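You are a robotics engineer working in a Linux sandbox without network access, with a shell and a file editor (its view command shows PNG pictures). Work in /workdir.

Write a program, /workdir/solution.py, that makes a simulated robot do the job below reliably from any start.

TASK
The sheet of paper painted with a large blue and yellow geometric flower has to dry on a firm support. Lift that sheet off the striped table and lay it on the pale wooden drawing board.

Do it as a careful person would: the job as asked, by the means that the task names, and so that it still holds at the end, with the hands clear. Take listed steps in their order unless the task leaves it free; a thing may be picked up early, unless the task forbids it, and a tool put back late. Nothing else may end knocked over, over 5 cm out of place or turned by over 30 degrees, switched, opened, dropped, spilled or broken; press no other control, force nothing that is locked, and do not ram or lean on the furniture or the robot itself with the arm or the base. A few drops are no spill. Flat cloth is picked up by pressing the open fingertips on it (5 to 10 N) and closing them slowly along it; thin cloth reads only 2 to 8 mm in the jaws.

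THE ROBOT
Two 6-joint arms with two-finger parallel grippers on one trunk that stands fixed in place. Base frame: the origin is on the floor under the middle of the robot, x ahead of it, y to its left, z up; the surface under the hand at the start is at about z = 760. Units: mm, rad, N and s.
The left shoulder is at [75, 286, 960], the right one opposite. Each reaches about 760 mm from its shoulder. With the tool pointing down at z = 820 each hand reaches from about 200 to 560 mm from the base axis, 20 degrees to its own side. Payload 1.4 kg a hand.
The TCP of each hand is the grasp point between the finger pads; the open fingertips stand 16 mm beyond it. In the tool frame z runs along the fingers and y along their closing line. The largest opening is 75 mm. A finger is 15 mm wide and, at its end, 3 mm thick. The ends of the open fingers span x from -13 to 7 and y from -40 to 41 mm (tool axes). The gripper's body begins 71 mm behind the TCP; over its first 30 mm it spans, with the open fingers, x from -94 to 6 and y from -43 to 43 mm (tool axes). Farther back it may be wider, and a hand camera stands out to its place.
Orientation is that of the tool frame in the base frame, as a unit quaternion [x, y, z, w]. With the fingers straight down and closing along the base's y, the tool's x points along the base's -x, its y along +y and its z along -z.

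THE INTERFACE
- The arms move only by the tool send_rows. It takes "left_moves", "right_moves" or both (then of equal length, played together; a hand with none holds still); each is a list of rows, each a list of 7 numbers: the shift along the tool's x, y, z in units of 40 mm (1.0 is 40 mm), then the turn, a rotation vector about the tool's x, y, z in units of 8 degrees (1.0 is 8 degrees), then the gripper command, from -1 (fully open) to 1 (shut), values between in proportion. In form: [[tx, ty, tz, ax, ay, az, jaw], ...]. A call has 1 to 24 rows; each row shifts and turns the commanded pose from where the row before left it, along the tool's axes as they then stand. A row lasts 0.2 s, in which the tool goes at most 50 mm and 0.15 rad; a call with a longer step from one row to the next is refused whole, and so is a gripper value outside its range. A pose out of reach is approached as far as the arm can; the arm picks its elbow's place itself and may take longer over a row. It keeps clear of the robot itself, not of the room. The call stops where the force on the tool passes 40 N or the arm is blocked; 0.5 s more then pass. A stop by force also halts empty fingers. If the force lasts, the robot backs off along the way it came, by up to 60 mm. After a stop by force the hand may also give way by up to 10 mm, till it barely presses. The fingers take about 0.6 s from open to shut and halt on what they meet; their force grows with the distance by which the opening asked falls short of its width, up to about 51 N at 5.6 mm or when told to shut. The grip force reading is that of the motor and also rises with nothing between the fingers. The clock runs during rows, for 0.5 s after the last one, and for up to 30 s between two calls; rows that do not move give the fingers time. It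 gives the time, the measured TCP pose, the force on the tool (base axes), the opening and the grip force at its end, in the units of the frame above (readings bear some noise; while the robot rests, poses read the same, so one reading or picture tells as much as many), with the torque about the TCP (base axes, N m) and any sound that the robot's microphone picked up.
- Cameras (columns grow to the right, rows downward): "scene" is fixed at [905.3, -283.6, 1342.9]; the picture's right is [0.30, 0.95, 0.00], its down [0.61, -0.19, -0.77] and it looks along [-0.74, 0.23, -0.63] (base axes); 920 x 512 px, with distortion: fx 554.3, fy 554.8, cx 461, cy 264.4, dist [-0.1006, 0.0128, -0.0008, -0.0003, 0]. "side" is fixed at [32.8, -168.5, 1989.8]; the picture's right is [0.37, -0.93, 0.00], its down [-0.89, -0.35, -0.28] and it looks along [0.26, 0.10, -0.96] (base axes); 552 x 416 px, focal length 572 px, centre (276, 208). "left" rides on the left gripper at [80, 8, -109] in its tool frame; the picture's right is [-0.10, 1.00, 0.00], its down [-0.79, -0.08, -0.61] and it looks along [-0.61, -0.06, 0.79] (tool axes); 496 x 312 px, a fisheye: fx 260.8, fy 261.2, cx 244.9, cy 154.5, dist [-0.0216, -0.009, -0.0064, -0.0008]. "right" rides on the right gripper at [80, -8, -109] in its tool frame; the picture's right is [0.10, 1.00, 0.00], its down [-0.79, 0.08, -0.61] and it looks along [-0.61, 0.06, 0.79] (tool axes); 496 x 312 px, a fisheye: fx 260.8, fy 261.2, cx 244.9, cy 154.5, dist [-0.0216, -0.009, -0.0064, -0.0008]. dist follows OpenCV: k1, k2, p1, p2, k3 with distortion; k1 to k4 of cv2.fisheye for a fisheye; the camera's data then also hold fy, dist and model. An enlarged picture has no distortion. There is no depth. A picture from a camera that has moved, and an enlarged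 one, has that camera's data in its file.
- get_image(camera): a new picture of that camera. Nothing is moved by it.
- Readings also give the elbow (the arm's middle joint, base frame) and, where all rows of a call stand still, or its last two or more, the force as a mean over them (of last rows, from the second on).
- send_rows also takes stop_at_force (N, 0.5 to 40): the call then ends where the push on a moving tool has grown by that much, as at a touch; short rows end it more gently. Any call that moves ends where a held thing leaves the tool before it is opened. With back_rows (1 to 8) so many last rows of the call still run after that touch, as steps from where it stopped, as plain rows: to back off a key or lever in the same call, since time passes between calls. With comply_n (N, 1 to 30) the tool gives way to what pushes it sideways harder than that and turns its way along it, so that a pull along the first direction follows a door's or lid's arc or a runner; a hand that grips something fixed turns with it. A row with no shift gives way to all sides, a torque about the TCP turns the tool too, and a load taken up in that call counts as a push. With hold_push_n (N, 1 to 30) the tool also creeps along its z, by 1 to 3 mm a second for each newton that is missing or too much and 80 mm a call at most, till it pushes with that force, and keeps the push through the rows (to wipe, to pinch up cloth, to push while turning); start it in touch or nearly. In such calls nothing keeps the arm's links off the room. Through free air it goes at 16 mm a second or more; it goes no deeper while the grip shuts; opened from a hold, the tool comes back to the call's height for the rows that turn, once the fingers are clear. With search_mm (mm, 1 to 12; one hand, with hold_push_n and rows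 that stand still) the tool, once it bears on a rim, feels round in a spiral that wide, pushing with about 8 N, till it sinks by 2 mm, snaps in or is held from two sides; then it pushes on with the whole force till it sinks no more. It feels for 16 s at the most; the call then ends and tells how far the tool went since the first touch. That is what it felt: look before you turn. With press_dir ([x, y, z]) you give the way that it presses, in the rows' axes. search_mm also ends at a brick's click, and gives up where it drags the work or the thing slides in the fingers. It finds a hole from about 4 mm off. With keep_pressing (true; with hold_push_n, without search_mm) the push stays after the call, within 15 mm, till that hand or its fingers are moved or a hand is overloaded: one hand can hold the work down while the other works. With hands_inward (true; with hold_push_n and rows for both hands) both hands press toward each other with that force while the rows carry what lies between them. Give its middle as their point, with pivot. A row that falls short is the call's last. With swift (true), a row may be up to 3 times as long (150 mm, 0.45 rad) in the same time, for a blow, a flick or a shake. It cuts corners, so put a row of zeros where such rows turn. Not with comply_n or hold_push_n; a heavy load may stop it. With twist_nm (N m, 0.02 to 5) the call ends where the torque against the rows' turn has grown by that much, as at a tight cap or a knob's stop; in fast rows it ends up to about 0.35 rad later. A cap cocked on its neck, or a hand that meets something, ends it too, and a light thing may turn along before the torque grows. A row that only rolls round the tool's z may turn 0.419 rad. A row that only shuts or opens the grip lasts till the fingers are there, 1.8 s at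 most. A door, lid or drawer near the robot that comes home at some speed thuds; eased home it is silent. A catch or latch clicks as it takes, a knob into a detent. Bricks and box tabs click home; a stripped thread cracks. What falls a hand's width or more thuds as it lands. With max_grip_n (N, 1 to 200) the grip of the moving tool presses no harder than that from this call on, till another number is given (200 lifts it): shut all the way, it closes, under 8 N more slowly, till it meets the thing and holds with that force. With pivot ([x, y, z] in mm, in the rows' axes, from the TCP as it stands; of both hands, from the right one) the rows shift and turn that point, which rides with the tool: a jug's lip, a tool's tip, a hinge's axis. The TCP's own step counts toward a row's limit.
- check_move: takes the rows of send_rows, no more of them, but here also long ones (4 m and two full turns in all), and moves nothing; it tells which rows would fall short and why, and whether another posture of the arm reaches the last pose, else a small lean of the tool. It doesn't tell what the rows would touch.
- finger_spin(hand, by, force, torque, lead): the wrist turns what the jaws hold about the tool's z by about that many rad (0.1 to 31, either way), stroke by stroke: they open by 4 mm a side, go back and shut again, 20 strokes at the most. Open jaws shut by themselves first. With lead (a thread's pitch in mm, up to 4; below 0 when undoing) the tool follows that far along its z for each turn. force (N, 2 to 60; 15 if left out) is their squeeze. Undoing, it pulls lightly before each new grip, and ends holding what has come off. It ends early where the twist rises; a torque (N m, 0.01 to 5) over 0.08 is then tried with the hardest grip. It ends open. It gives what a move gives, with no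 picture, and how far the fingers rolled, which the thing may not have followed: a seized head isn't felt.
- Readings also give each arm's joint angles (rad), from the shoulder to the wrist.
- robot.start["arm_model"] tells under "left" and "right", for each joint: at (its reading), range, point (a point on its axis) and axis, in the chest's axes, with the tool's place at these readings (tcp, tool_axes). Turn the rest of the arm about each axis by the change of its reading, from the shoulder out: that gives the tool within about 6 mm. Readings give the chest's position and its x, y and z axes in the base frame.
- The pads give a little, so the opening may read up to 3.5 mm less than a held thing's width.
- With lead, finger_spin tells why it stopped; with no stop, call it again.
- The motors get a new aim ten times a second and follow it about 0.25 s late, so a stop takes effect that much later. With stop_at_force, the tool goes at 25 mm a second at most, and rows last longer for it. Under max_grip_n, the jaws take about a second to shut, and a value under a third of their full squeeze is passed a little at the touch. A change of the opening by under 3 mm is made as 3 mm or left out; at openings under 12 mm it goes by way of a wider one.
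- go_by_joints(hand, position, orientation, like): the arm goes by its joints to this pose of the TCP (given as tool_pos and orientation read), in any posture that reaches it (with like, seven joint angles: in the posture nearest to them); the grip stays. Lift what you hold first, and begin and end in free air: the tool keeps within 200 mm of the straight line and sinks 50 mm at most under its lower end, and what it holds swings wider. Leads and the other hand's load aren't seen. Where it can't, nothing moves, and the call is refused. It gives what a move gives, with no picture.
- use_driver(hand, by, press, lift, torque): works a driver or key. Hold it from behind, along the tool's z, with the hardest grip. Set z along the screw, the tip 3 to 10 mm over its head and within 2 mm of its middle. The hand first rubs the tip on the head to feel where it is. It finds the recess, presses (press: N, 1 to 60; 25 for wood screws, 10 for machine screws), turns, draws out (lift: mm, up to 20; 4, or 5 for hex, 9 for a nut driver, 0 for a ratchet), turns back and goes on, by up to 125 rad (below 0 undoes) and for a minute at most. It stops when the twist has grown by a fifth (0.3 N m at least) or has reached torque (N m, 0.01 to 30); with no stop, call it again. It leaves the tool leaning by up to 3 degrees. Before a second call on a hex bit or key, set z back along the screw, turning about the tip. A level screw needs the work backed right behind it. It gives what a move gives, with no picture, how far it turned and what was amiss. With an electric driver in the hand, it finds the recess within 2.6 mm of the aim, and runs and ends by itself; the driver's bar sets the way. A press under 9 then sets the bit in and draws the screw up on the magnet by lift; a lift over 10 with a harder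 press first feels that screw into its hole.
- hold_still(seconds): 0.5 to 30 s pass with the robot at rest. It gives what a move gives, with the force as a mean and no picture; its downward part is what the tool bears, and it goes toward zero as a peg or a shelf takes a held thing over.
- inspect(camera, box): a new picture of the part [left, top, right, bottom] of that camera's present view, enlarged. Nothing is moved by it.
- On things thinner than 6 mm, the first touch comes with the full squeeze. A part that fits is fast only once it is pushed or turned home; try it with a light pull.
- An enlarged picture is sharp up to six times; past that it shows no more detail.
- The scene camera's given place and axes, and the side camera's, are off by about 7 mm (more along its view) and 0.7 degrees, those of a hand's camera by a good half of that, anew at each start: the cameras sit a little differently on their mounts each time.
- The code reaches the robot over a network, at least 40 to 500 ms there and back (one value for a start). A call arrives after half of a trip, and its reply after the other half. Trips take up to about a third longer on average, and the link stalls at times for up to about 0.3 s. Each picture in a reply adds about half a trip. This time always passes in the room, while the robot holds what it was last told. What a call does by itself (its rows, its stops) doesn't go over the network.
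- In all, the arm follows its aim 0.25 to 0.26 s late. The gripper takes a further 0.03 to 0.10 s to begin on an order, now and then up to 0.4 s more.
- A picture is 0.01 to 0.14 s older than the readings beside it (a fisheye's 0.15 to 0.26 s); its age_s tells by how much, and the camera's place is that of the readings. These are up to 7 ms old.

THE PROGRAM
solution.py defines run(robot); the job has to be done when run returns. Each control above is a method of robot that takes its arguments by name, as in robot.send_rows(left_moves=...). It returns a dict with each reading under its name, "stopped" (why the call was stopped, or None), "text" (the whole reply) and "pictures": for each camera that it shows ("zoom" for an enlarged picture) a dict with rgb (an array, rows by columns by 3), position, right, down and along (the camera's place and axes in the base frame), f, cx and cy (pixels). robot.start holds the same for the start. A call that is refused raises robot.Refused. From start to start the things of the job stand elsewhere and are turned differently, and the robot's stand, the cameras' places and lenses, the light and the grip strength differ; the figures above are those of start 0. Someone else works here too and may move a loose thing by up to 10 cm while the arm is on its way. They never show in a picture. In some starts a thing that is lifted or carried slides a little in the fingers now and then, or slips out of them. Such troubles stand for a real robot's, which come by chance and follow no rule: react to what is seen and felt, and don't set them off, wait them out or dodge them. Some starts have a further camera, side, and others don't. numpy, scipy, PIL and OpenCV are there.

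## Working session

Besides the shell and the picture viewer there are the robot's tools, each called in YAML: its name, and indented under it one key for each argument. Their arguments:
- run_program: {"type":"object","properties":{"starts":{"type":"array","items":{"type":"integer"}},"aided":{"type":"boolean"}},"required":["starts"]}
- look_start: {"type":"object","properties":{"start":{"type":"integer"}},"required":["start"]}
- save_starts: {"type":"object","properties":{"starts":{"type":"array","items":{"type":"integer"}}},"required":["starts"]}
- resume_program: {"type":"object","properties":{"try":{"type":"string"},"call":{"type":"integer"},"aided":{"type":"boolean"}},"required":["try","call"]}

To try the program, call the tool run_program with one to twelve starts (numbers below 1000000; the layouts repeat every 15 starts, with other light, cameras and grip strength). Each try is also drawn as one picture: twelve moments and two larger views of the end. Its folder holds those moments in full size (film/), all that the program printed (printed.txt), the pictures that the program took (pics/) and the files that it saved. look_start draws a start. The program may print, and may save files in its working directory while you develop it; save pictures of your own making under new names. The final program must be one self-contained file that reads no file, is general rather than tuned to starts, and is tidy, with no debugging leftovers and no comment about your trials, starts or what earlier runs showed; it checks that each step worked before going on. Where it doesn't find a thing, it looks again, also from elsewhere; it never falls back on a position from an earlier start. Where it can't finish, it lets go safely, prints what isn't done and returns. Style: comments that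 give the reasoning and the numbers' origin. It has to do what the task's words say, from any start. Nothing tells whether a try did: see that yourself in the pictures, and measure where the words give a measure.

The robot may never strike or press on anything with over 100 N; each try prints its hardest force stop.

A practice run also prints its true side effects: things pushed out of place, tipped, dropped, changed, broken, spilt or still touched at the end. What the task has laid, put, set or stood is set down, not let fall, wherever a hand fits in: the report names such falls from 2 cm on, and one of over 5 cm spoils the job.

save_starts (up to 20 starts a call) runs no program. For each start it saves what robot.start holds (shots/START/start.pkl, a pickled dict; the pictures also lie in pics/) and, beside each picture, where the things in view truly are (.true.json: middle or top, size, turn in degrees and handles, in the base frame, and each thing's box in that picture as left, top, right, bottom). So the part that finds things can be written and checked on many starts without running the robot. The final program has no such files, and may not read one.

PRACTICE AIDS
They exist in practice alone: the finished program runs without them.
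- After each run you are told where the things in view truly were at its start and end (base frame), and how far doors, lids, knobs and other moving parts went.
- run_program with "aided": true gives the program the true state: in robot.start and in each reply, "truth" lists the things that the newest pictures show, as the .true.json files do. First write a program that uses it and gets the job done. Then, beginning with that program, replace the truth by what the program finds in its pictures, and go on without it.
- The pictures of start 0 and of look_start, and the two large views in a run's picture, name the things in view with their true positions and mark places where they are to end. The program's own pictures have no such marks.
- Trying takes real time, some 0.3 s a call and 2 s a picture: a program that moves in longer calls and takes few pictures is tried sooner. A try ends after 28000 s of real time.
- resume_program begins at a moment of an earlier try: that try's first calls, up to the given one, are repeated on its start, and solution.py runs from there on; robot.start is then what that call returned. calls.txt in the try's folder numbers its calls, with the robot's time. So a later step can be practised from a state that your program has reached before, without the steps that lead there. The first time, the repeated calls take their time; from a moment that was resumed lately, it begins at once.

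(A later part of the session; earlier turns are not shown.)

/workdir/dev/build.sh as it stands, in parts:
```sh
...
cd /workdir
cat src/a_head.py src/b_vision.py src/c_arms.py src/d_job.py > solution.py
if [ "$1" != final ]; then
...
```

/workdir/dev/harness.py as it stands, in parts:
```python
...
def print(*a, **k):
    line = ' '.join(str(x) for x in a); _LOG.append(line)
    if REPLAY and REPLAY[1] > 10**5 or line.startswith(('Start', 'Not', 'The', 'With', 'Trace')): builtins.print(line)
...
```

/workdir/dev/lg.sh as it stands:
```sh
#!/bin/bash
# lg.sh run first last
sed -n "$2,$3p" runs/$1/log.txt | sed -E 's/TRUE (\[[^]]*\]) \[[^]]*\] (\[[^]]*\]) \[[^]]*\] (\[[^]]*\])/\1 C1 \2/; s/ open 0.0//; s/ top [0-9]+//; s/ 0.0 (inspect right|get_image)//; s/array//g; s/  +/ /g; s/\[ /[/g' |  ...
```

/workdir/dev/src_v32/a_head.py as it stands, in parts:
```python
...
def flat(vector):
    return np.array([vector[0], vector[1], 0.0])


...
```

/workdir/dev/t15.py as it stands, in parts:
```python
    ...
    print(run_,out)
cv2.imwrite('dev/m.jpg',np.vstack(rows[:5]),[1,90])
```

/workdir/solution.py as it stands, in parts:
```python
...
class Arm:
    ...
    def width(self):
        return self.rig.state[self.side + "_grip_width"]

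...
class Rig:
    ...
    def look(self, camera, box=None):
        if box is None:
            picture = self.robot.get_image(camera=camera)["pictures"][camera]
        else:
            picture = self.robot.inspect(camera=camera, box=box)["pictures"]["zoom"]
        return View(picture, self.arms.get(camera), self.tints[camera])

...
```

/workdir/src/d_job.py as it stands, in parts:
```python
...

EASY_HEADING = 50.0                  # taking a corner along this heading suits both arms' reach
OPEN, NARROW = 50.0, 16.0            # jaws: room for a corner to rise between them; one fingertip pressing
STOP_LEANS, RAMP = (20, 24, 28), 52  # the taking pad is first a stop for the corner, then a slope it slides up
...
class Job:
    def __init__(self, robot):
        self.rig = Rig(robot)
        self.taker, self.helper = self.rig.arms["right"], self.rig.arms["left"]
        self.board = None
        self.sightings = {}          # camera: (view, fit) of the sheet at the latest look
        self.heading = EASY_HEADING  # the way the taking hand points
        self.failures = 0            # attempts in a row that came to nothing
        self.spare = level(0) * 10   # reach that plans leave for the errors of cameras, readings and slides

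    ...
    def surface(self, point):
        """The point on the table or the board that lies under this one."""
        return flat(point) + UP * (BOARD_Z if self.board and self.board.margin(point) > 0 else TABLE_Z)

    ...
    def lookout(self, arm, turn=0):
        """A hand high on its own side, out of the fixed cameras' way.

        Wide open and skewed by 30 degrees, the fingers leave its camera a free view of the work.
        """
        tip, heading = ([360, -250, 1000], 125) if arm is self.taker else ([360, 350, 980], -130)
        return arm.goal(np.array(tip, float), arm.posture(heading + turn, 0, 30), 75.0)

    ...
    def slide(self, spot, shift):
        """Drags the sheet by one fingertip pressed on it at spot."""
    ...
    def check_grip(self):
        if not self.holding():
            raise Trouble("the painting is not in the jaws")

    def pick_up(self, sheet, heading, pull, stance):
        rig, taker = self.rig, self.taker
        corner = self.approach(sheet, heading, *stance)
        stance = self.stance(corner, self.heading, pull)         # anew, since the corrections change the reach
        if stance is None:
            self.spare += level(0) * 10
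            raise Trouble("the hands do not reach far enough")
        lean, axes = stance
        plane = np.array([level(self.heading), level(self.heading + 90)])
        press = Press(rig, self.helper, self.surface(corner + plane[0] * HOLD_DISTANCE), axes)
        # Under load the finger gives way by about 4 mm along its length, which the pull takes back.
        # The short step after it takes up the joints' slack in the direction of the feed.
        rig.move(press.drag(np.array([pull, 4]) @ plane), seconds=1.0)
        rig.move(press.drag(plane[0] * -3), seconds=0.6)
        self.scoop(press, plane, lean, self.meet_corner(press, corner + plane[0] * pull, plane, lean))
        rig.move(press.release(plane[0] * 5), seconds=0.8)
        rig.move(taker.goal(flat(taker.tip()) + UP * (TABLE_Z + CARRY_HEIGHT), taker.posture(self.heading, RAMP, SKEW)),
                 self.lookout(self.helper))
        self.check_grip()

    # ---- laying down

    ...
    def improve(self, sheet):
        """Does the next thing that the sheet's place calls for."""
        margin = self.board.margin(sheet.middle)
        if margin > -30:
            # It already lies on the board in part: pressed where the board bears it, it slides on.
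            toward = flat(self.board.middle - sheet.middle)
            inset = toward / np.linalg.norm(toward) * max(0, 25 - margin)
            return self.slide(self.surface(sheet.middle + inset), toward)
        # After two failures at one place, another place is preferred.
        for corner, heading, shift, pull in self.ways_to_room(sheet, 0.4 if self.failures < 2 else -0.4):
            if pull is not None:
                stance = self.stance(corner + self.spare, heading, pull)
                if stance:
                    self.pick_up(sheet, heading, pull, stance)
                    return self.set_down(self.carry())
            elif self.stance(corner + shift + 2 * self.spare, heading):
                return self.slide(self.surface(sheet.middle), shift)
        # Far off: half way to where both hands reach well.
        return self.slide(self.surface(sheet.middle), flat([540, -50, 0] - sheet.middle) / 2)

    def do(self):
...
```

```bash
cd /workdir; python3 - <<'E'
def edit(p, *pairs):
    s=open(p).read()
    for a,b in pairs:
        assert s.count(a)==1,(p,a,s.count(a))
        s=s.replace(a,b)
    open(p,'w').write(s)
s=open('src/a_head.py').read()
open('src/a_head.py','w').write('''"""Lifts the flower painting off the table and lays it on the drawing board.

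The sheet is too stiff to pinch up, and would buckle if squeezed edge to edge, so it is taken by
its faces. The left fingertip feeds a corner against the right hand's lower finger; that finger
tips back into a ramp, the corner rides up it, and the jaws close. Each step is checked by camera
or by the jaws' width. After any mishap the hands withdraw, and the job goes on from a fresh look.
"""

'''+s.rstrip('\n')+'\n')
for f in ('b_vision','c_arms','d_job'):
    s=open('src/%s.py'%f).read()
    open('src/%s.py'%f,'w').write('\n\n'+s.strip('\n')+'\n')
edit('src/d_job.py',
 ("EASY_HEADING = 50.0                  # taking a corner along this heading suits both arms' reach\n",
  "EASY_HEADING = 50.0                  # taking a corner along this heading suits both arms' reach,\n"
  "EASY_PLACE = (540.0, -50.0, 0.0)     # and so does a sheet lying here, by the arms' model\n"),
 ("        self.failures = 0            # attempts in a row that came to nothing\n",
  "        self.lifted = False          # whether the sheet has been off the table\n"
  "        self.failures = 0            # attempts in a row that came to nothing\n"),
 ("""                 self.lookout(self.helper))
        self.check_grip()
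""","""                 self.lookout(self.helper))
        self.check_grip()
        self.lifted = True
"""),
 ("""        if margin > -30:
            # It already lies on the board in part: pressed where the board bears it, it slides on.
""","""        if self.lifted and margin > -30:
            # It has slipped, and lies on the board in part. Pressed where the board bears it, it slides on.
"""),
 ("""        # Far off: half way to where both hands reach well.
        return self.slide(self.surface(sheet.middle), flat([540, -50, 0] - sheet.middle) / 2)
""","""        # No corner is within reach of both hands: the sheet is fetched half way, then looked at again.
        return self.slide(self.surface(sheet.middle), flat(EASY_PLACE - sheet.middle) / 2)
"""))
E
dev/build.sh final; awk 'length>120{print FILENAME": "FNR": "length}' solution.py; python3 -m pyflakes solution.py 2>&1 | head; python3 -m pycodestyle --max-line-length=120 solution.py 2>&1 | head; grep -nE "print\(|open\(|truth|trial|start [0-9]" solution.py; wc solution.py
```

```text
python3.13: No module named pyflakes
python3.13: No module named pycodestyle
871:                print("Withdrawing again:", trouble)
925:                print("Starting over:", trouble)
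932:        print("The painting lies on the drawing board.")
934:        print("Not done:", trouble)
  934  6258 48679 solution.py
```

run_program:
  starts: [700,701,702,703,704,705]

```text
start 700: the program ran to its end; ended at 60 s after 56 calls; force stops 0; side effects: none; picture: runs/035_start700/film.png
truly, at the start (base frame, mm): flower painting middle [593.0, -120.0, 761.0], its own corners [[514.0, -38.0, 762.0], [525.0, -207.0, 763.0], [670.0, -200.0, 762.0], [664.0, -35.0, 762.0]], 0% lying open; drawing board middle [338.0, 162.0, 763.0], turned -1.0 degrees; blank sheet middle [525.0, 440.0, 760.0], its own corners [[445.0, 517.0, 761.0], [456.0, 352.0, 761.0], [606.0, 363.0, 761.0], [594.0, 527.0, 761.0]], 0% lying open; kneaded eraser middle [714.0, 58.0, 766.0]; round brush middle [750.0, 194.0, 764.0], turned -2.0 degrees; sketching pencil middle [740.0, 303.0, 764.0], turned 4.0 degrees; mop brush middle [750.0, 237.0, 766.0], turned 3.0 degrees; paper towel middle [520.0, -295.0, 760.0], its own corners [[467.0, -214.0, 761.0], [440.0, -351.0, 760.0], [573.0, -377.0, 760.0], [599.0, -239.0, 761.0]], 0% lying open; pencil sketch middle [710.0, 450.0, 760.0], its own corners [[644.0, 540.0, 761.0], [627.0, 376.0, 761.0], [776.0, 360.0, 761.0], [793.0, 524.0, 761.0]], 0% lying open
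truly, at the end (base frame, mm): flower painting middle [344.0, 156.0, 767.0], its own corners [[251.0, 91.0, 768.0], [420.0, 76.0, 769.0], [435.0, 220.0, 768.0], [271.0, 239.0, 768.0]], 0% lying open; drawing board middle [338.0, 162.0, 763.0], turned -1.0 degrees; paper towel middle [520.0, -295.0, 760.0], its own corners [[467.0, -214.0, 761.0], [440.0, -351.0, 760.0], [573.0, -377.0, 760.0], [599.0, -239.0, 761.0]], 0% lying open; blank sheet middle [525.0, 440.0, 760.0], its own corners [[445.0, 517.0, 761.0], [456.0, 352.0, 761.0], [606.0, 363.0, 761.0], [594.0, 527.0, 761.0]], 0% lying open; mixing flap middle [540.0, -365.0, 772.0], turned to 180.0 degrees (shut 0.0, open 180.0); bronze pan middle [611.0, -275.0, 767.0], turned -90.0 degrees; copper pan middle [611.0, -291.0, 767.0], turned -90.0 degrees; deep gold pan middle [611.0, -307.0, 767.0], turned -90.0 degrees; pearl pink pan middle [611.0, -323.0, 767.0], turned -90.0 degrees; pale gold pan middle [611.0, -339.0, 767.0], turned -90.0 degrees; olive pan middle [633.0, -275.0, 767.0], turned -90.0 degrees; bright gold pan middle [611.0, -355.0, 767.0], turned -90.0 degrees; sap green pan middle [633.0, -291.0, 767.0], turned -90.0 degrees; forest green pan middle [633.0, -307.0, 767.0], turned -90.0 degrees; silver pan middle [610.0, -371.0, 767.0], turned -90.0 degrees; indigo pan middle [633.0, -323.0, 767.0], turned -90.0 degrees
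truly, parts that move: mixing flap turns from 0 (shut) to 180 (open) degrees: 180 at the start, 180 to 180 on the way, 180 at the end
The painting lies on the drawing board.

start 701: the program ran to its end; ended at 67 s after 60 calls; force stops 0; side effects: none; picture: runs/035_start701/film.png
truly, at the start (base frame, mm): flower painting middle [643.0, -70.0, 761.0], its own corners [[564.0, 12.0, 762.0], [575.0, -157.0, 763.0], [720.0, -150.0, 762.0], [714.0, 15.0, 762.0]], 0% lying open; drawing board middle [363.0, 99.0, 763.0], turned -67.0 degrees; paper towel middle [570.0, -245.0, 760.0], its own corners [[517.0, -164.0, 761.0], [490.0, -301.0, 760.0], [623.0, -327.0, 760.0], [649.0, -189.0, 761.0]], 0% lying open
truly, at the end (base frame, mm): flower painting middle [365.0, 110.0, 767.0], its own corners [[256.0, 142.0, 768.0], [349.0, 1.0, 769.0], [471.0, 79.0, 768.0], [384.0, 220.0, 768.0]], 0% lying open; drawing board middle [363.0, 99.0, 763.0], turned -67.0 degrees; paper towel middle [570.0, -245.0, 760.0], its own corners [[517.0, -164.0, 761.0], [490.0, -301.0, 760.0], [623.0, -327.0, 760.0], [649.0, -189.0, 761.0]], 0% lying open; mixing flap middle [590.0, -315.0, 772.0], turned to 180.0 degrees (shut 0.0, open 180.0); blank sheet middle [575.0, 490.0, 760.0], its own corners [[495.0, 567.0, 761.0], [506.0, 402.0, 761.0], [656.0, 413.0, 761.0], [644.0, 577.0, 761.0]], 0% lying open; bronze pan middle [661.0, -225.0, 767.0], turned -90.0 degrees; copper pan middle [661.0, -241.0, 767.0], turned -90.0 degrees; deep gold pan middle [661.0, -257.0, 767.0], turned -90.0 degrees; pearl pink pan middle [661.0, -273.0, 767.0], turned -90.0 degrees; pale gold pan middle [661.0, -289.0, 767.0], turned -90.0 degrees; bright gold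 pan middle [661.0, -305.0, 767.0], turned -90.0 degrees; silver pan middle [660.0, -321.0, 767.0], turned -90.0 degrees; pearl blue pan middle [660.0, -337.0, 767.0], turned -90.0 degrees; olive pan middle [683.0, -225.0, 767.0], turned -90.0 degrees; sap green pan middle [683.0, -241.0, 767.0], turned -90.0 degrees; forest green pan middle [683.0, -257.0, 767.0], turned -90.0 degrees
truly, parts that move: mixing flap turns from 0 (shut) to 180 (open) degrees: 180 at the start, 180 to 180 on the way, 180 at the end
The painting lies on the drawing board.

start 702: the program ran to its end; ended at 72 s after 54 calls; force stops 0; side effects: none; picture: runs/035_start702/film.png
truly, at the start (base frame, mm): flower painting middle [643.0, -70.0, 761.0], its own corners [[564.0, 12.0, 762.0], [575.0, -157.0, 763.0], [720.0, -150.0, 762.0], [714.0, 15.0, 762.0]], 0% lying open; drawing board middle [353.0, 104.0, 763.0], turned 70.0 degrees; paper towel middle [570.0, -245.0, 760.0], its own corners [[517.0, -164.0, 761.0], [490.0, -301.0, 760.0], [623.0, -327.0, 760.0], [649.0, -189.0, 761.0]], 0% lying open; mixing flap middle [590.0, -315.0, 772.0], turned to 180.0 degrees (shut 0.0, open 180.0); bronze pan middle [661.0, -225.0, 767.0], turned -90.0 degrees; copper pan middle [661.0, -241.0, 767.0], turned -90.0 degrees; deep gold pan middle [661.0, -257.0, 767.0], turned -90.0 degrees; pearl pink pan middle [661.0, -273.0, 767.0], turned -90.0 degrees; pale gold pan middle [661.0, -289.0, 767.0], turned -90.0 degrees; olive pan middle [683.0, -225.0, 767.0], turned -90.0 degrees; bright gold pan middle [661.0, -305.0, 767.0], turned -90.0 degrees; sap green pan middle [683.0, -241.0, 767.0], turned -90.0 degrees; forest green pan middle [683.0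, -257.0, 767.0], turned -90.0 degrees; silver pan middle [660.0, -321.0, 767.0], turned -90.0 degrees; indigo pan middle [683.0, -273.0, 767.0], turned -90.0 degrees
truly, at the end (base frame, mm): flower painting middle [356.0, 109.0, 767.0], its own corners [[249.0, 70.0, 768.0], [407.0, 11.0, 769.0], [460.0, 146.0, 768.0], [307.0, 208.0, 768.0]], 0% lying open; drawing board middle [353.0, 104.0, 763.0], turned 70.0 degrees; paper towel middle [570.0, -245.0, 760.0], its own corners [[517.0, -164.0, 761.0], [490.0, -301.0, 760.0], [623.0, -327.0, 760.0], [649.0, -189.0, 761.0]], 0% lying open; mixing flap middle [590.0, -315.0, 772.0], turned to 180.0 degrees (shut 0.0, open 180.0); blank sheet middle [575.0, 490.0, 760.0], its own corners [[495.0, 567.0, 761.0], [506.0, 402.0, 761.0], [656.0, 413.0, 761.0], [644.0, 577.0, 761.0]], 0% lying open; bronze pan middle [661.0, -225.0, 767.0], turned -90.0 degrees; copper pan middle [661.0, -241.0, 767.0], turned -90.0 degrees; deep gold pan middle [661.0, -257.0, 767.0], turned -90.0 degrees; pearl pink pan middle [661.0, -273.0, 767.0], turned -90.0 degrees; pale gold pan middle [661.0, -289.0, 767.0], turned -90.0 degrees; bright gold pan middle [661.0, -305.0, 767.0], turned -90.0 degrees; silver pan middle [660.0, -321.0, 767.0], turned -90.0 degrees; pearl blue pan middle [660.0, -337.0, 767.0], turned -90.0 degrees; olive pan middle [683.0, -225.0, 767.0], turned -90.0 degrees; sap green pan middle [683.0, -241.0, 767.0], turned -90.0 degrees; forest green pan middle [683.0, -257.0, 767.0], turned -90.0 degrees
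truly, parts that move: mixing flap turns from 0 (shut) to 180 (open) degrees: 180 at the start, 180 to 180 on the way, 180 at the end
The painting lies on the drawing board.

start 703: the program ran to its end; ended at 69 s after 52 calls; force stops 0; side effects: none; picture: runs/035_start703/film.png
truly, at the start (base frame, mm): flower painting middle [543.0, -70.0, 761.0], its own corners [[464.0, 12.0, 762.0], [475.0, -156.0, 763.0], [620.0, -150.0, 762.0], [614.0, 15.0, 762.0]], 0% lying open; drawing board middle [291.0, 32.0, 763.0], turned 96.0 degrees; paper towel middle [470.0, -245.0, 760.0], its own corners [[417.0, -164.0, 761.0], [390.0, -301.0, 760.0], [523.0, -327.0, 760.0], [549.0, -189.0, 761.0]], 0% lying open; mixing flap middle [490.0, -315.0, 772.0], turned to 180.0 degrees (shut 0.0, open 180.0); bronze pan middle [561.0, -225.0, 767.0], turned -90.0 degrees; copper pan middle [561.0, -241.0, 767.0], turned -90.0 degrees; kneaded eraser middle [664.0, 109.0, 766.0]; deep gold pan middle [561.0, -257.0, 767.0], turned -90.0 degrees; olive pan middle [583.0, -225.0, 767.0], turned -90.0 degrees; pearl pink pan middle [561.0, -273.0, 767.0], turned -90.0 degrees; sap green pan middle [583.0, -241.0, 767.0], turned -90.0 degrees; pale gold pan middle [561.0, -289.0, 767.0], turned -90.0 degrees; forest green pan middle [583.0, -257.0, 767.0], turned -90.0 degrees; bright gold pan middle [561.0, -305.0, 767.0], turned -90.0 degrees; indigo pan middle [583.0, -273.0, 767.0], turned -90.0 degrees; silver pan middle [561.0, -321.0, 767.0], turned -90.0 degrees
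truly, at the end (base frame, mm): flower painting middle [288.0, 33.0, 767.0], its own corners [[194.0, -31.0, 768.0], [362.0, -48.0, 769.0], [380.0, 96.0, 768.0], [216.0, 118.0, 768.0]], 0% lying open; drawing board middle [291.0, 32.0, 763.0], turned 96.0 degrees; paper towel middle [470.0, -245.0, 760.0], its own corners [[417.0, -164.0, 761.0], [390.0, -301.0, 760.0], [523.0, -327.0, 760.0], [549.0, -189.0, 761.0]], 0% lying open; mixing flap middle [490.0, -315.0, 772.0], turned to 180.0 degrees (shut 0.0, open 180.0); blank sheet middle [475.0, 490.0, 760.0], its own corners [[394.0, 567.0, 761.0], [406.0, 402.0, 761.0], [556.0, 413.0, 761.0], [544.0, 578.0, 761.0]], 0% lying open; bronze pan middle [561.0, -225.0, 767.0], turned -90.0 degrees; copper pan middle [561.0, -241.0, 767.0], turned -90.0 degrees; deep gold pan middle [561.0, -257.0, 767.0], turned -90.0 degrees; pearl pink pan middle [561.0, -273.0, 767.0], turned -90.0 degrees; pale gold pan middle [561.0, -289.0, 767.0], turned -90.0 degrees; bright gold pan middle [561.0, -305.0, 767.0], turned -90.0 degrees; silver pan middle [561.0, -321.0, 767.0], turned -90.0 degrees; olive pan middle [583.0, -225.0, 767.0], turned -90.0 degrees; sap green pan middle [583.0, -241.0, 767.0], turned -90.0 degrees; forest green pan middle [583.0, -257.0, 767.0], turned -90.0 degrees; pearl blue pan middle [560.0, -337.0, 767.0], turned -90.0 degrees
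truly, parts that move: mixing flap turns from 0 (shut) to 180 (open) degrees: 180 at the start, 180 to 180 on the way, 180 at the end
The painting lies on the drawing board.

start 704: the program ran to its end; ended at 117 s after 108 calls; force stops 0; side effects: none; picture: runs/035_start704/film.png
truly, at the start (base frame, mm): flower painting middle [593.0, -20.0, 761.0], its own corners [[514.0, 62.0, 762.0], [525.0, -106.0, 763.0], [670.0, -100.0, 762.0], [664.0, 65.0, 762.0]], 0% lying open; drawing board middle [337.0, 221.0, 763.0], turned 84.0 degrees; paper towel middle [520.0, -195.0, 760.0], its own corners [[467.0, -114.0, 761.0], [440.0, -251.0, 760.0], [573.0, -277.0, 760.0], [599.0, -139.0, 761.0]], 0% lying open; mixing flap middle [540.0, -265.0, 772.0], turned to 180.0 degrees (shut 0.0, open 180.0); bronze pan middle [611.0, -175.0, 767.0], turned -90.0 degrees; copper pan middle [611.0, -191.0, 767.0], turned -90.0 degrees; deep gold pan middle [611.0, -207.0, 767.0], turned -90.0 degrees; pearl pink pan middle [611.0, -223.0, 767.0], turned -90.0 degrees; olive pan middle [633.0, -175.0, 767.0], turned -90.0 degrees; pale gold pan middle [611.0, -239.0, 767.0], turned -90.0 degrees; sap green pan middle [633.0, -191.0, 767.0], turned -90.0 degrees; forest green pan middle [633.0, -207.0, 767.0], turned -90.0 degrees; bright gold pan middle [611.0, -255.0, 767.0], turned -90.0 degrees; indigo pan middle [633.0, -223.0, 767.0], turned -90.0 degrees; silver pan middle [611.0, -271.0, 767.0], turned -90.0 degrees; viridian pan middle [633.0, -239.0, 767.0], turned -90.0 degrees
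truly, at the end (base frame, mm): flower painting middle [331.0, 219.0, 767.0], its own corners [[231.0, 166.0, 768.0], [396.0, 130.0, 769.0], [429.0, 271.0, 768.0], [269.0, 311.0, 768.0]], 0% lying open; drawing board middle [337.0, 221.0, 763.0], turned 84.0 degrees; paper towel middle [520.0, -195.0, 760.0], its own corners [[467.0, -114.0, 761.0], [440.0, -251.0, 760.0], [573.0, -277.0, 760.0], [599.0, -139.0, 761.0]], 0% lying open; mixing flap middle [540.0, -265.0, 772.0], turned to 180.0 degrees (shut 0.0, open 180.0); blank sheet middle [525.0, 540.0, 760.0], its own corners [[444.0, 617.0, 761.0], [456.0, 452.0, 761.0], [606.0, 463.0, 761.0], [594.0, 628.0, 761.0]], 0% lying open; pearl pink pan middle [611.0, -223.0, 767.0], turned -90.0 degrees; deep gold pan middle [611.0, -207.0, 767.0], turned -90.0 degrees; pale gold pan middle [611.0, -239.0, 767.0], turned -90.0 degrees; copper pan middle [611.0, -191.0, 767.0], turned -90.0 degrees; bright gold pan middle [611.0, -255.0, 767.0], turned -90.0 degrees; bronze pan middle [611.0, -175.0, 767.0], turned -90.0 degrees; silver pan middle [611.0, -271.0, 767.0], turned -90.0 degrees; pearl blue pan middle [610.0, -287.0, 767.0], turned -90.0 degrees; pearl green pan middle [610.0, -303.0, 767.0], turned -90.0 degrees; mixing dish middle [495.0, -460.0, 767.0], turned -87.0 degrees; forest green pan middle [633.0, -207.0, 767.0], turned -90.0 degrees
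truly, parts that move: mixing flap turns from 0 (shut) to 180 (open) degrees: 180 at the start, 180 to 180 on the way, 180 at the end
Starting over: the corner does not ride up the pad
The painting lies on the drawing board.

start 705: the program ran to its end; ended at 64 s after 58 calls; force stops 0; side effects: none; picture: runs/035_start705/film.png
truly, at the start (base frame, mm): flower painting middle [593.0, -120.0, 761.0], its own corners [[514.0, -38.0, 762.0], [525.0, -207.0, 763.0], [670.0, -200.0, 762.0], [664.0, -35.0, 762.0]], 0% lying open; drawing board middle [267.0, -72.0, 763.0], turned 88.0 degrees; paper towel middle [520.0, -295.0, 760.0], its own corners [[467.0, -214.0, 761.0], [440.0, -351.0, 760.0], [573.0, -377.0, 760.0], [599.0, -239.0, 761.0]], 0% lying open; mixing flap middle [540.0, -365.0, 772.0], turned to 180.0 degrees (shut 0.0, open 180.0); bronze pan middle [611.0, -275.0, 767.0], turned -90.0 degrees; copper pan middle [611.0, -291.0, 767.0], turned -90.0 degrees; deep gold pan middle [611.0, -307.0, 767.0], turned -90.0 degrees; pearl pink pan middle [611.0, -323.0, 767.0], turned -90.0 degrees; pale gold pan middle [611.0, -339.0, 767.0], turned -90.0 degrees; bright gold pan middle [611.0, -355.0, 767.0], turned -90.0 degrees; olive pan middle [633.0, -275.0, 767.0], turned -90.0 degrees; silver pan middle [610.0, -371.0, 767.0], turned -90.0 degrees; sap green pan middle [633.0, -291.0, 767.0], turned -90.0 degrees; forest green pan middle [633.0, -307.0, 767.0], turned -90.0 degrees; pearl blue pan middle [610.0, -387.0, 767.0], turned -90.0 degrees; indigo pan middle [633.0, -323.0, 767.0], turned -90.0 degrees
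truly, at the end (base frame, mm): flower painting middle [278.0, -74.0, 767.0], its own corners [[184.0, -138.0, 768.0], [352.0, -156.0, 769.0], [370.0, -12.0, 768.0], [206.0, 10.0, 768.0]], 0% lying open; drawing board middle [267.0, -72.0, 763.0], turned 88.0 degrees; paper towel middle [520.0, -295.0, 760.0], its own corners [[467.0, -214.0, 761.0], [440.0, -351.0, 760.0], [573.0, -377.0, 760.0], [599.0, -239.0, 761.0]], 0% lying open; blank sheet middle [525.0, 440.0, 760.0], its own corners [[445.0, 517.0, 761.0], [456.0, 352.0, 761.0], [606.0, 363.0, 761.0], [594.0, 527.0, 761.0]], 0% lying open; mixing flap middle [540.0, -365.0, 772.0], turned to 180.0 degrees (shut 0.0, open 180.0); bronze pan middle [611.0, -275.0, 767.0], turned -90.0 degrees; copper pan middle [611.0, -291.0, 767.0], turned -90.0 degrees; deep gold pan middle [611.0, -307.0, 767.0], turned -90.0 degrees; pearl pink pan middle [611.0, -323.0, 767.0], turned -90.0 degrees; pale gold pan middle [611.0, -339.0, 767.0], turned -90.0 degrees; olive pan middle [633.0, -275.0, 767.0], turned -90.0 degrees; bright gold pan middle [611.0, -355.0, 767.0], turned -90.0 degrees; sap green pan middle [633.0, -291.0, 767.0], turned -90.0 degrees; forest green pan middle [633.0, -307.0, 767.0], turned -90.0 degrees; silver pan middle [610.0, -371.0, 767.0], turned -90.0 degrees; indigo pan middle [633.0, -323.0, 767.0], turned -90.0 degrees
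truly, parts that move: mixing flap turns from 0 (shut) to 180 (open) degrees: 180 at the start, 180 to 180 on the way, 180 at the end
The painting lies on the drawing board.
```

View /workdir/runs/035_start704/film.png

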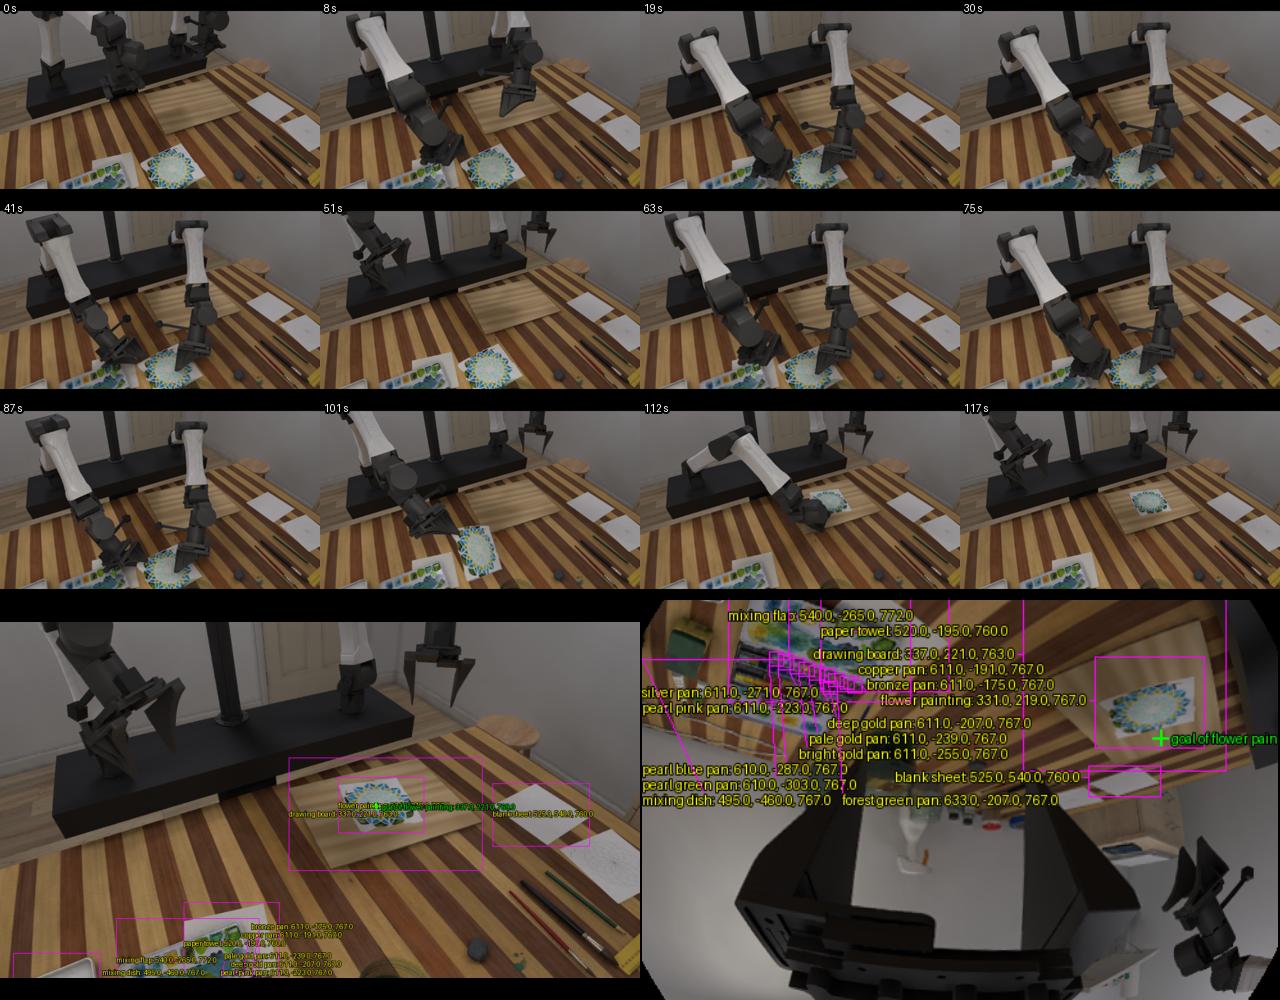

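```bash
cd /workdir; ls runs/035_start704; ls runs/035_start704/pics | grep zoom.png | tr '\n' ' '; sed -n 1,50p runs/035_start704/calls.txt | cut -c1-150; grep -l "does not ride" runs/*/printed.txt
```

```text
calls.txt
film
film.png
pics
printed.txt
solution.py
008_zoom.png 019_zoom.png 024_zoom.png 029_zoom.png 031_zoom.png 033_zoom.png 036_zoom.png 038_zoom.png 044_zoom.png 046_zoom.png 062_zoom.png 073_zoom.png 078_zoom.png 083_zoom.png 085_zoom.png 087_zoom.png 090_zoom.png 092_zoom.png 094_zoom.png 100_zoom.png 1 2.1 s send_rows
2 2.2 s get_image
3 2.3 s get_image
4 2.5 s get_image
5 2.6 s get_image
6 7.6 s send_rows
7 7.7 s inspect
8 7.8 s get_image
9 8.0 s get_image
10 8.2 s get_image
11 8.3 s get_image
12 11.5 s send_rows
13 13.2 s send_rows
14 14.8 s send_rows
15 16.0 s send_rows
16 17.4 s send_rows
17 17.5 s inspect
18 18.9 s send_rows
19 20.4 s send_rows
20 21.8 s send_rows
21 21.9 s inspect
22 23.2 s send_rows
23 24.8 s send_rows
24 26.2 s send_rows
25 26.3 s inspect
26 27.6 s send_rows
27 27.6 s inspect
28 28.9 s send_rows
29 29.0 s inspect
30 30.3 s send_rows
31 30.4 s inspect
32 31.8 s send_rows
33 31.9 s inspect
34 33.8 s send_rows
35 35.6 s send_rows
36 37.4 s send_rows
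37 38.5 s send_rows
38 38.6 s inspect
39 39.9 s send_rows
40 40.0 s inspect
41 41.3 s send_rows
42 43.1 s send_rows
43 44.1 s send_rows
44 45.4 s send_rows
45 47.2 s send_rows
46 48.2 s send_rows
47 51.3 s send_rows
48 51.4 s get_image
49 51.5 s get_image
50 51.7 s get_image
runs/018_start5/printed.txt
runs/021_start14/printed.txt
runs/022_start14/printed.txt
runs/023_start101/printed.txt
runs/028_start506/printed.txt
runs/030_start611/printed.txt
runs/033_start614/printed.txt
runs/035_start704/printed.txt
```

```bash
cd /workdir; python3 - <<'E'
import cv2,numpy as np
ims=[]
for n in ('031','033','036','038','044','046','085','087','090','092','094','100'):
    im=cv2.imread(f'runs/035_start704/pics/{n}_zoom.png'); h,w=im.shape[:2]
    im=im[int(h*.3):int(h*.8),int(w*.3):int(w*.8)]; im=cv2.resize(im,(300,300),interpolation=cv2.INTER_CUBIC); im=(255*(im/255.)**.6).astype(np.uint8)
    cv2.putText(im,n,(3,15),0,.5,(0,255,0),1); ims.append(im)
cv2.imwrite('dev/m.jpg',np.vstack([np.hstack(ims[:6]),np.hstack(ims[6:])]),[1,90])
E
for r in 033_start614 033_start14 034_start14 032_start14 030_start614; do echo $r; grep -n -B0 -A0 "" runs/$r/log.txt >/dev/null; dev/lg.sh $r 1 60 150 | grep -E "^corner|R .* L " | sed -n '3,14p' | grep -B2 -A4 -m1 "^\[" | cut -c1-120 >/dev/null; done; python3 - <<'E'
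import glob,re
for f in sorted(glob.glob('/workdir/runs/03[0-4]_*/log.txt')):
    L=open(f).read().split('\n')
    idx=[i for i,l in enumerate(L) if re.match(r'\[\d+\] [\d.]+  R .* L ',l) and re.match(r'\[\d+\] [\d.]+  R .* L ',L[i+1] if i+1<len(L) else '') and re.match(r'\[\d+\] [\d.]+  R .* L ',L[i+2] if i+2<len(L) else '')]
    for i in idx[:1]:
        cs=[re.sub(r'\s+',' ',l[7:]) for l in L[max(i-7,0):i] if l.startswith('corner')][-2:]
        after=[re.sub(r'\s+',' ',l[7:]) for l in L[i:i+11] if l.startswith('corner')]
        F=[re.search(r'F\[([^\]]*)\]',L[k]).group(1).split() for k in (i,i+1,i+2)]
        print(f.split('/')[-2],cs,after,'Fz',[x[2] for x in F],'Fx',[x[0] for x in F], 'FAIL' if any('ride' in l for l in L[i:i+12]) else '')
E
```

```text
033_start614
033_start14
034_start14
032_start14
030_start614
030_start600 ['[ 2.1 -0.5]', '[ 1.4 -0.5]'] ['None'] Fz ['5.6', '8.4', '14.3'] Fx ['4.8', '0.8', '-4.4'] 
030_start601 ['[ 2.1 -0.7]', '[ 1.1 -0.1]'] ['None'] Fz ['5.2', '5.1', '8.3'] Fx ['4.', '4.1', '0.7'] 
030_start603 ['[2.1 1.5]', '[1.1 1. ]'] ['None'] Fz ['4.9', '5.5', '3.2'] Fx ['5.4', '2.7', '5.5'] 
030_start604 ['[ 2.5 -0.3]', '[ 1.2 -0.1]'] ['None'] Fz ['7.3', '8.3', '14.8'] Fx ['3.5', '1.5', '-5.'] 
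030_start605 ['[ 1.9 -1.2]', '[ 1.4 -0.9]'] ['None'] Fz ['4.4', '4.1', '6.9'] Fx ['5.1', '3.6', '1.5'] 
030_start611 ['[ 2.3 -0.3]', '[ 1.6 -0.1]'] ['[-2.3 4.7]', '[-4.4 6.3]'] Fz ['4.4', '5.7', '1.8'] Fx ['6.3', '4.7', '5.2'] FAIL
030_start612 ['[2.8 1.4]', '[1.4 1. ]'] ['None'] Fz ['5.4', '5.5', '4.7'] Fx ['5.8', '3.5', '2.6'] 
030_start614 ['[2.3 1.6]', '[1.2 1.7]'] ['[-0. -5.4]'] Fz ['2.9', '2.6', '3.9'] Fx ['4.8', '5.4', '2.7'] 
031_start611 ['[ 2.1 -0.4]', '[ 1.2 -0.3]'] ['[ 0.4 -12.7]'] Fz ['4.7', '2.3', '-1.'] Fx ['6.3', '5.9', '8.4'] 
031_start612 ['[2.8 2.1]', '[1. 1.9]'] ['[-0.2 -8.3]'] Fz ['5.7', '4.2', '5.1'] Fx ['3.9', '4.7', '1.2'] 
031_start618 ['[ 3. -0.5]', '[ 1.2 -0.6]'] ['[ -1.1 -14.1]'] Fz ['5.3', '5.2', '4.2'] Fx ['5.1', '3.3', '3.9'] 
031_start620 ['[ 2. -1.5]', '[ 2. -1.7]'] ['[ -0.2 -15.5]'] Fz ['4.6', '5.4', '5.6'] Fx ['1.', '2.4', '2.5'] 
031_start626 ['[3.1 2.5]', '[0.8 2.3]'] ['[ -0.1 -11.2]'] Fz ['6.', '5.4', '3.5'] Fx ['4.', '4.2', '5.1'] 
031_start641 ['[ 2.8 -0.5]', '[ 0.7 -0.6]'] ['[ 1.1 -9.1]'] Fz ['5.4', '2.4', '1.7'] Fx ['6.', '3.9', '5.7'] 
031_start656 ['[ 1.9 -0.1]', '[1.5 0. ]'] ['[ 0. -11.6]'] Fz ['4.6', '4.1', '3.5'] Fx ['4.9', '5.1', '5.1'] 
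032_start103 ['[2. 1.1]', '[1.3 0.7]'] ['[-0.2 -8.8]'] Fz ['5.8', '6.6', '10.7'] Fx ['3.4', '0.1', '-2.6'] 
032_start14 ['[3.1 0.3]', '[ 1.2 -0. ]'] ['[ 0.7 -7.5]'] Fz ['2.8', '1.9', '3.1'] Fx ['2.4', '5.2', '3.8'] 
032_start201 ['[ 2.3 -0. ]', '[ 1.7 -0.1]'] ['[ 0.5 -14.8]'] Fz ['5.6', '4.1', '10.'] Fx ['3.8', '2.5', '0.9'] 
032_start4 ['[2.5 0.2]', '[0.5 0.4]'] ['[ -1.6 -11.2]'] Fz ['5.9', '8.6', '15.3'] Fx ['7.1', '0.8', '-3.8'] 
033_start14 ['[1.7 0.1]', '[1. 0.1]'] ['[ 0.5 -9.9]'] Fz ['4.1', '0.7', '2.9'] Fx ['4.2', '8.', '4.'] 
033_start529 ['[1.9 2.3]', '[0.8 2.6]'] ['[-0.8 -8. ]'] Fz ['7.4', '7.9', '13.5'] Fx ['5.2', '1.8', '-4.9'] 
033_start614 ['[ 2.8 -0.2]', '[ 1.2 -0.3]'] ['[-1. -1.]', '[-1.4 -1. ]'] Fz ['4.1', '0.7', '3.9'] Fx ['5.', '5.9', '2.6'] FAIL
034_start14 ['[ 1.6 -0.3]', '[ 1.1 -0.2]'] ['[ 0.8 -8. ]'] Fz ['3.', '1.6', '2.9'] Fx ['7.6', '6.3', '4.2'] 
034_start2 ['[2.5 0.8]', '[1.2 1.2]'] ['[ -1.2 -11.2]'] Fz ['5.5', '8.1', '8.'] Fx ['4.8', '2.1', '2.4'] 
034_start201 ['[ 2. -1.2]', '[ 1.5 -1.2]'] ['[ 0.9 -11.3]'] Fz ['6.', '3.8', '9.'] Fx ['5.', '3.', '0.8'] 
034_start4 ['[1.9 0.9]', '[0.8 0.6]'] ['[ -0.6 -10.5]'] Fz ['7.6', '7.9', '15.5'] Fx ['5.8', '3.1', '-5.1'] 
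```

View /workdir/dev/m.jpg

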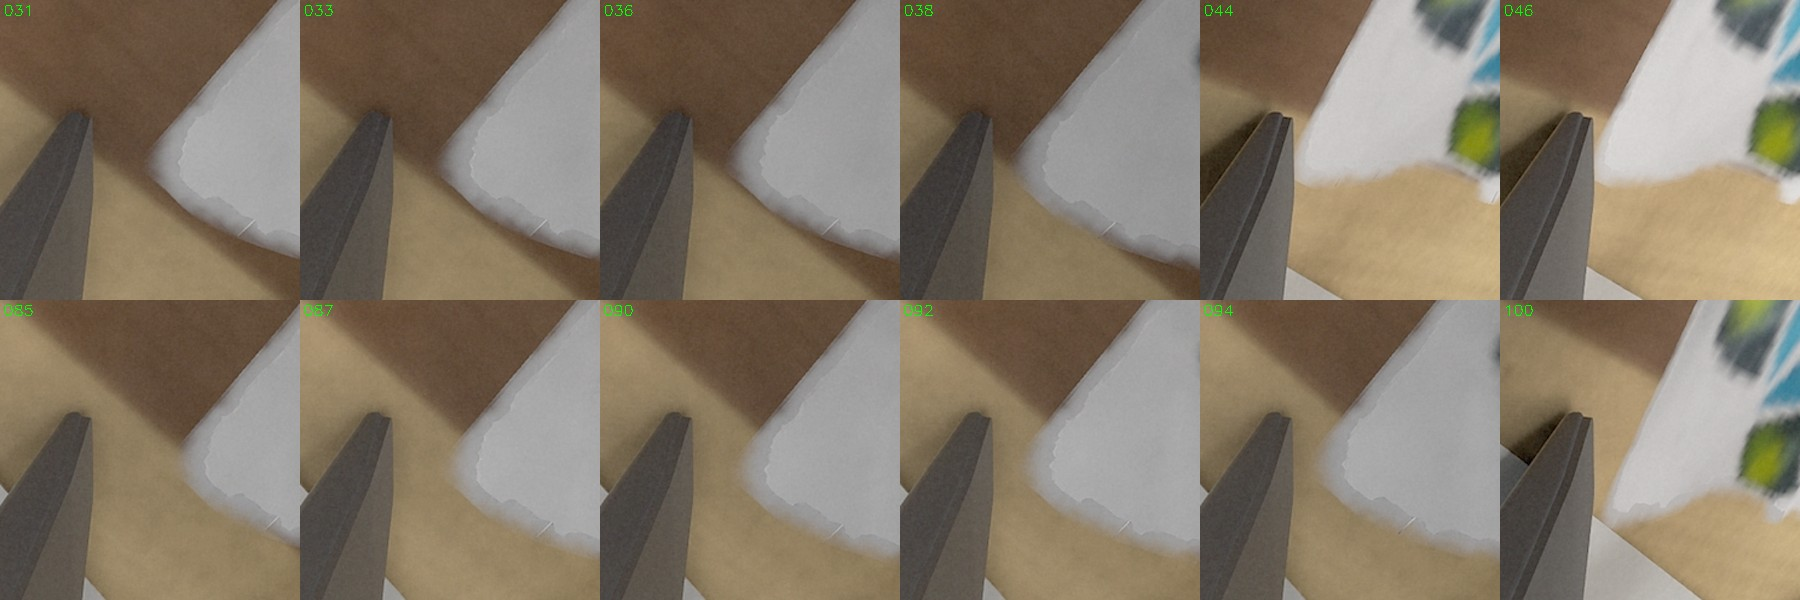

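```bash
cd /workdir; cat > dev/q6.py <<'E'
import glob,re,sys,numpy as np
for f in sorted(sum((glob.glob('/workdir/runs/%s/log.txt'%p) for p in sys.argv[1:]),[])):
    L=open(f).read().split('\n')
    both=lambda i:i<len(L) and re.match(r'\[\d+\] [\d.]+  R .* L ',L[i])
    idx=[i for i in range(len(L)) if both(i) and both(i+1) and both(i+2)]
    for i in idx:
        def C(l):
            v=[np.array(x.split(),float) for x in re.findall(r'\[([-\d\s]+)\]',l[l.index('TRUE'):])]; return v[0],np.array(v[1:5])
        m0,c0=C(next(l for l in L[i::-1] if 'TRUE' in l)); m1,c1=C(next(l for l in L[i:] if 'TRUE' in l))
        R=np.array(re.search(r' R \[([^\]]*)\]',L[i]).group(1).split(),float); k=np.argmin(np.linalg.norm(c0-R,axis=1))
        a=(m0-c0[k])[:2]; a/=np.linalg.norm(a); d=c1[k]-c0[k]; back=-d[:2]@a; left=d[:2]@[-a[1],a[0]]
        F=[re.search(r'F\[([^\]]*)\]',L[k]).group(1).split()[2] for k in (i,i+1,i+2)]
        n=int(f.split('start')[1].split('/')[0])
        print('%-13s L%-2d back %4.1f left %4.1f rise %2.0f slip %4.1f Fz %s %s'%(f.split('/')[-2],n%15,back,left,d[2],back-1.28*d[2],' '.join(F),'FAIL' if any('ride' in l for l in L[i:i+12]) else ''))
E
python3 dev/q6.py '03[0-4]_*' | sort -k2,2V
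```

```text
030_start600  L0  back 12.5 left  2.8 rise 10 slip -0.3 Fz 5.6 8.4 14.3 
030_start601  L1  back 12.7 left  1.1 rise 10 slip -0.1 Fz 5.2 5.1 8.3 
030_start603  L3  back 10.5 left  1.7 rise  7 slip  1.5 Fz 4.9 5.5 3.2 
031_start618  L3  back 13.4 left  0.9 rise  9 slip  1.9 Fz 5.3 5.2 4.2 
030_start604  L4  back 12.7 left  0.9 rise  9 slip  1.2 Fz 7.3 8.3 14.8 
033_start529  L4  back 13.3 left  3.1 rise  9 slip  1.7 Fz 7.4 7.9 13.5 
030_start605  L5  back 11.2 left  1.3 rise  8 slip  1.0 Fz 4.4 4.1 6.9 
031_start620  L5  back  8.6 left  0.3 rise  7 slip -0.4 Fz 4.6 5.4 5.6 
032_start201  L6  back 12.4 left  2.9 rise  9 slip  0.9 Fz 5.5 4.6 6. 
032_start201  L6  back 12.6 left  1.5 rise 10 slip -0.2 Fz 5.6 4.1 10. 
034_start201  L6  back 10.5 left  1.8 rise  8 slip  0.2 Fz 6. 3.8 9. 
034_start201  L6  back 13.1 left  3.5 rise 10 slip  0.3 Fz 4.3 3.6 5.7 
030_start611  L11 back 10.8 left 18.3 rise  7 slip  1.8 Fz 4.4 5.7 1.8 FAIL
030_start611  L11 back 14.7 left  1.2 rise 12 slip -0.6 Fz 5.1 4.2 4. 
031_start611  L11 back 12.6 left  1.6 rise  9 slip  1.1 Fz 4.7 2.3 -1. 
031_start626  L11 back 11.4 left -0.5 rise  8 slip  1.2 Fz 6. 5.4 3.5 
031_start641  L11 back  9.6 left  2.7 rise  7 slip  0.7 Fz 5.4 2.4 1.7 
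031_start656  L11 back 12.0 left  0.6 rise  8 slip  1.8 Fz 4.6 4.1 3.5 
030_start612  L12 back 10.8 left  0.2 rise  8 slip  0.6 Fz 5.4 5.5 4.7 
031_start612  L12 back 10.6 left  0.2 rise  7 slip  1.7 Fz 5.7 4.2 5.1 
032_start103  L13 back  9.2 left  0.3 rise  6 slip  1.5 Fz 5.8 6.6 10.7 
030_start614  L14 back 12.6 left  2.4 rise  5 slip  6.2 Fz 2.9 2.6 3.9 
033_start614  L14 back  8.4 left  1.0 rise  0 slip  8.4 Fz 4.1 0.7 3.9 FAIL
033_start614  L14 back 12.6 left  1.8 rise  6 slip  4.9 Fz 2.6 2.8 2.6 
032_start14   L14 back 11.2 left  2.3 rise  5 slip  4.8 Fz 2.8 1.9 3.1 
032_start14   L14 back 12.2 left  3.8 rise  9 slip  0.7 Fz 5. 3.7 1.7 
033_start14   L14 back 13.3 left  1.7 rise  7 slip  4.4 Fz 4.1 0.7 2.9 
034_start14   L14 back 10.6 left  0.1 rise  4 slip  5.5 Fz 3. 1.6 2.9 
034_start14   L14 back 11.5 left  2.1 rise 10 slip -1.3 Fz 4.4 3.3 1.3 
034_start2    L2  back 10.2 left  0.1 rise  8 slip -0.0 Fz 6.2 4.8 5.2 
034_start2    L2  back 10.6 left  1.2 rise  8 slip  0.3 Fz 5.5 8.1 8. 
032_start4    L4  back 10.6 left  0.4 rise  8 slip  0.4 Fz 5.9 8.6 15.3 
034_start4    L4  back  9.2 left  0.1 rise  7 slip  0.3 Fz 7.6 7.9 15.5 
034_start4    L4  back 11.7 left  0.3 rise  8 slip  1.5 Fz 6.8 7.7 8.4 
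```

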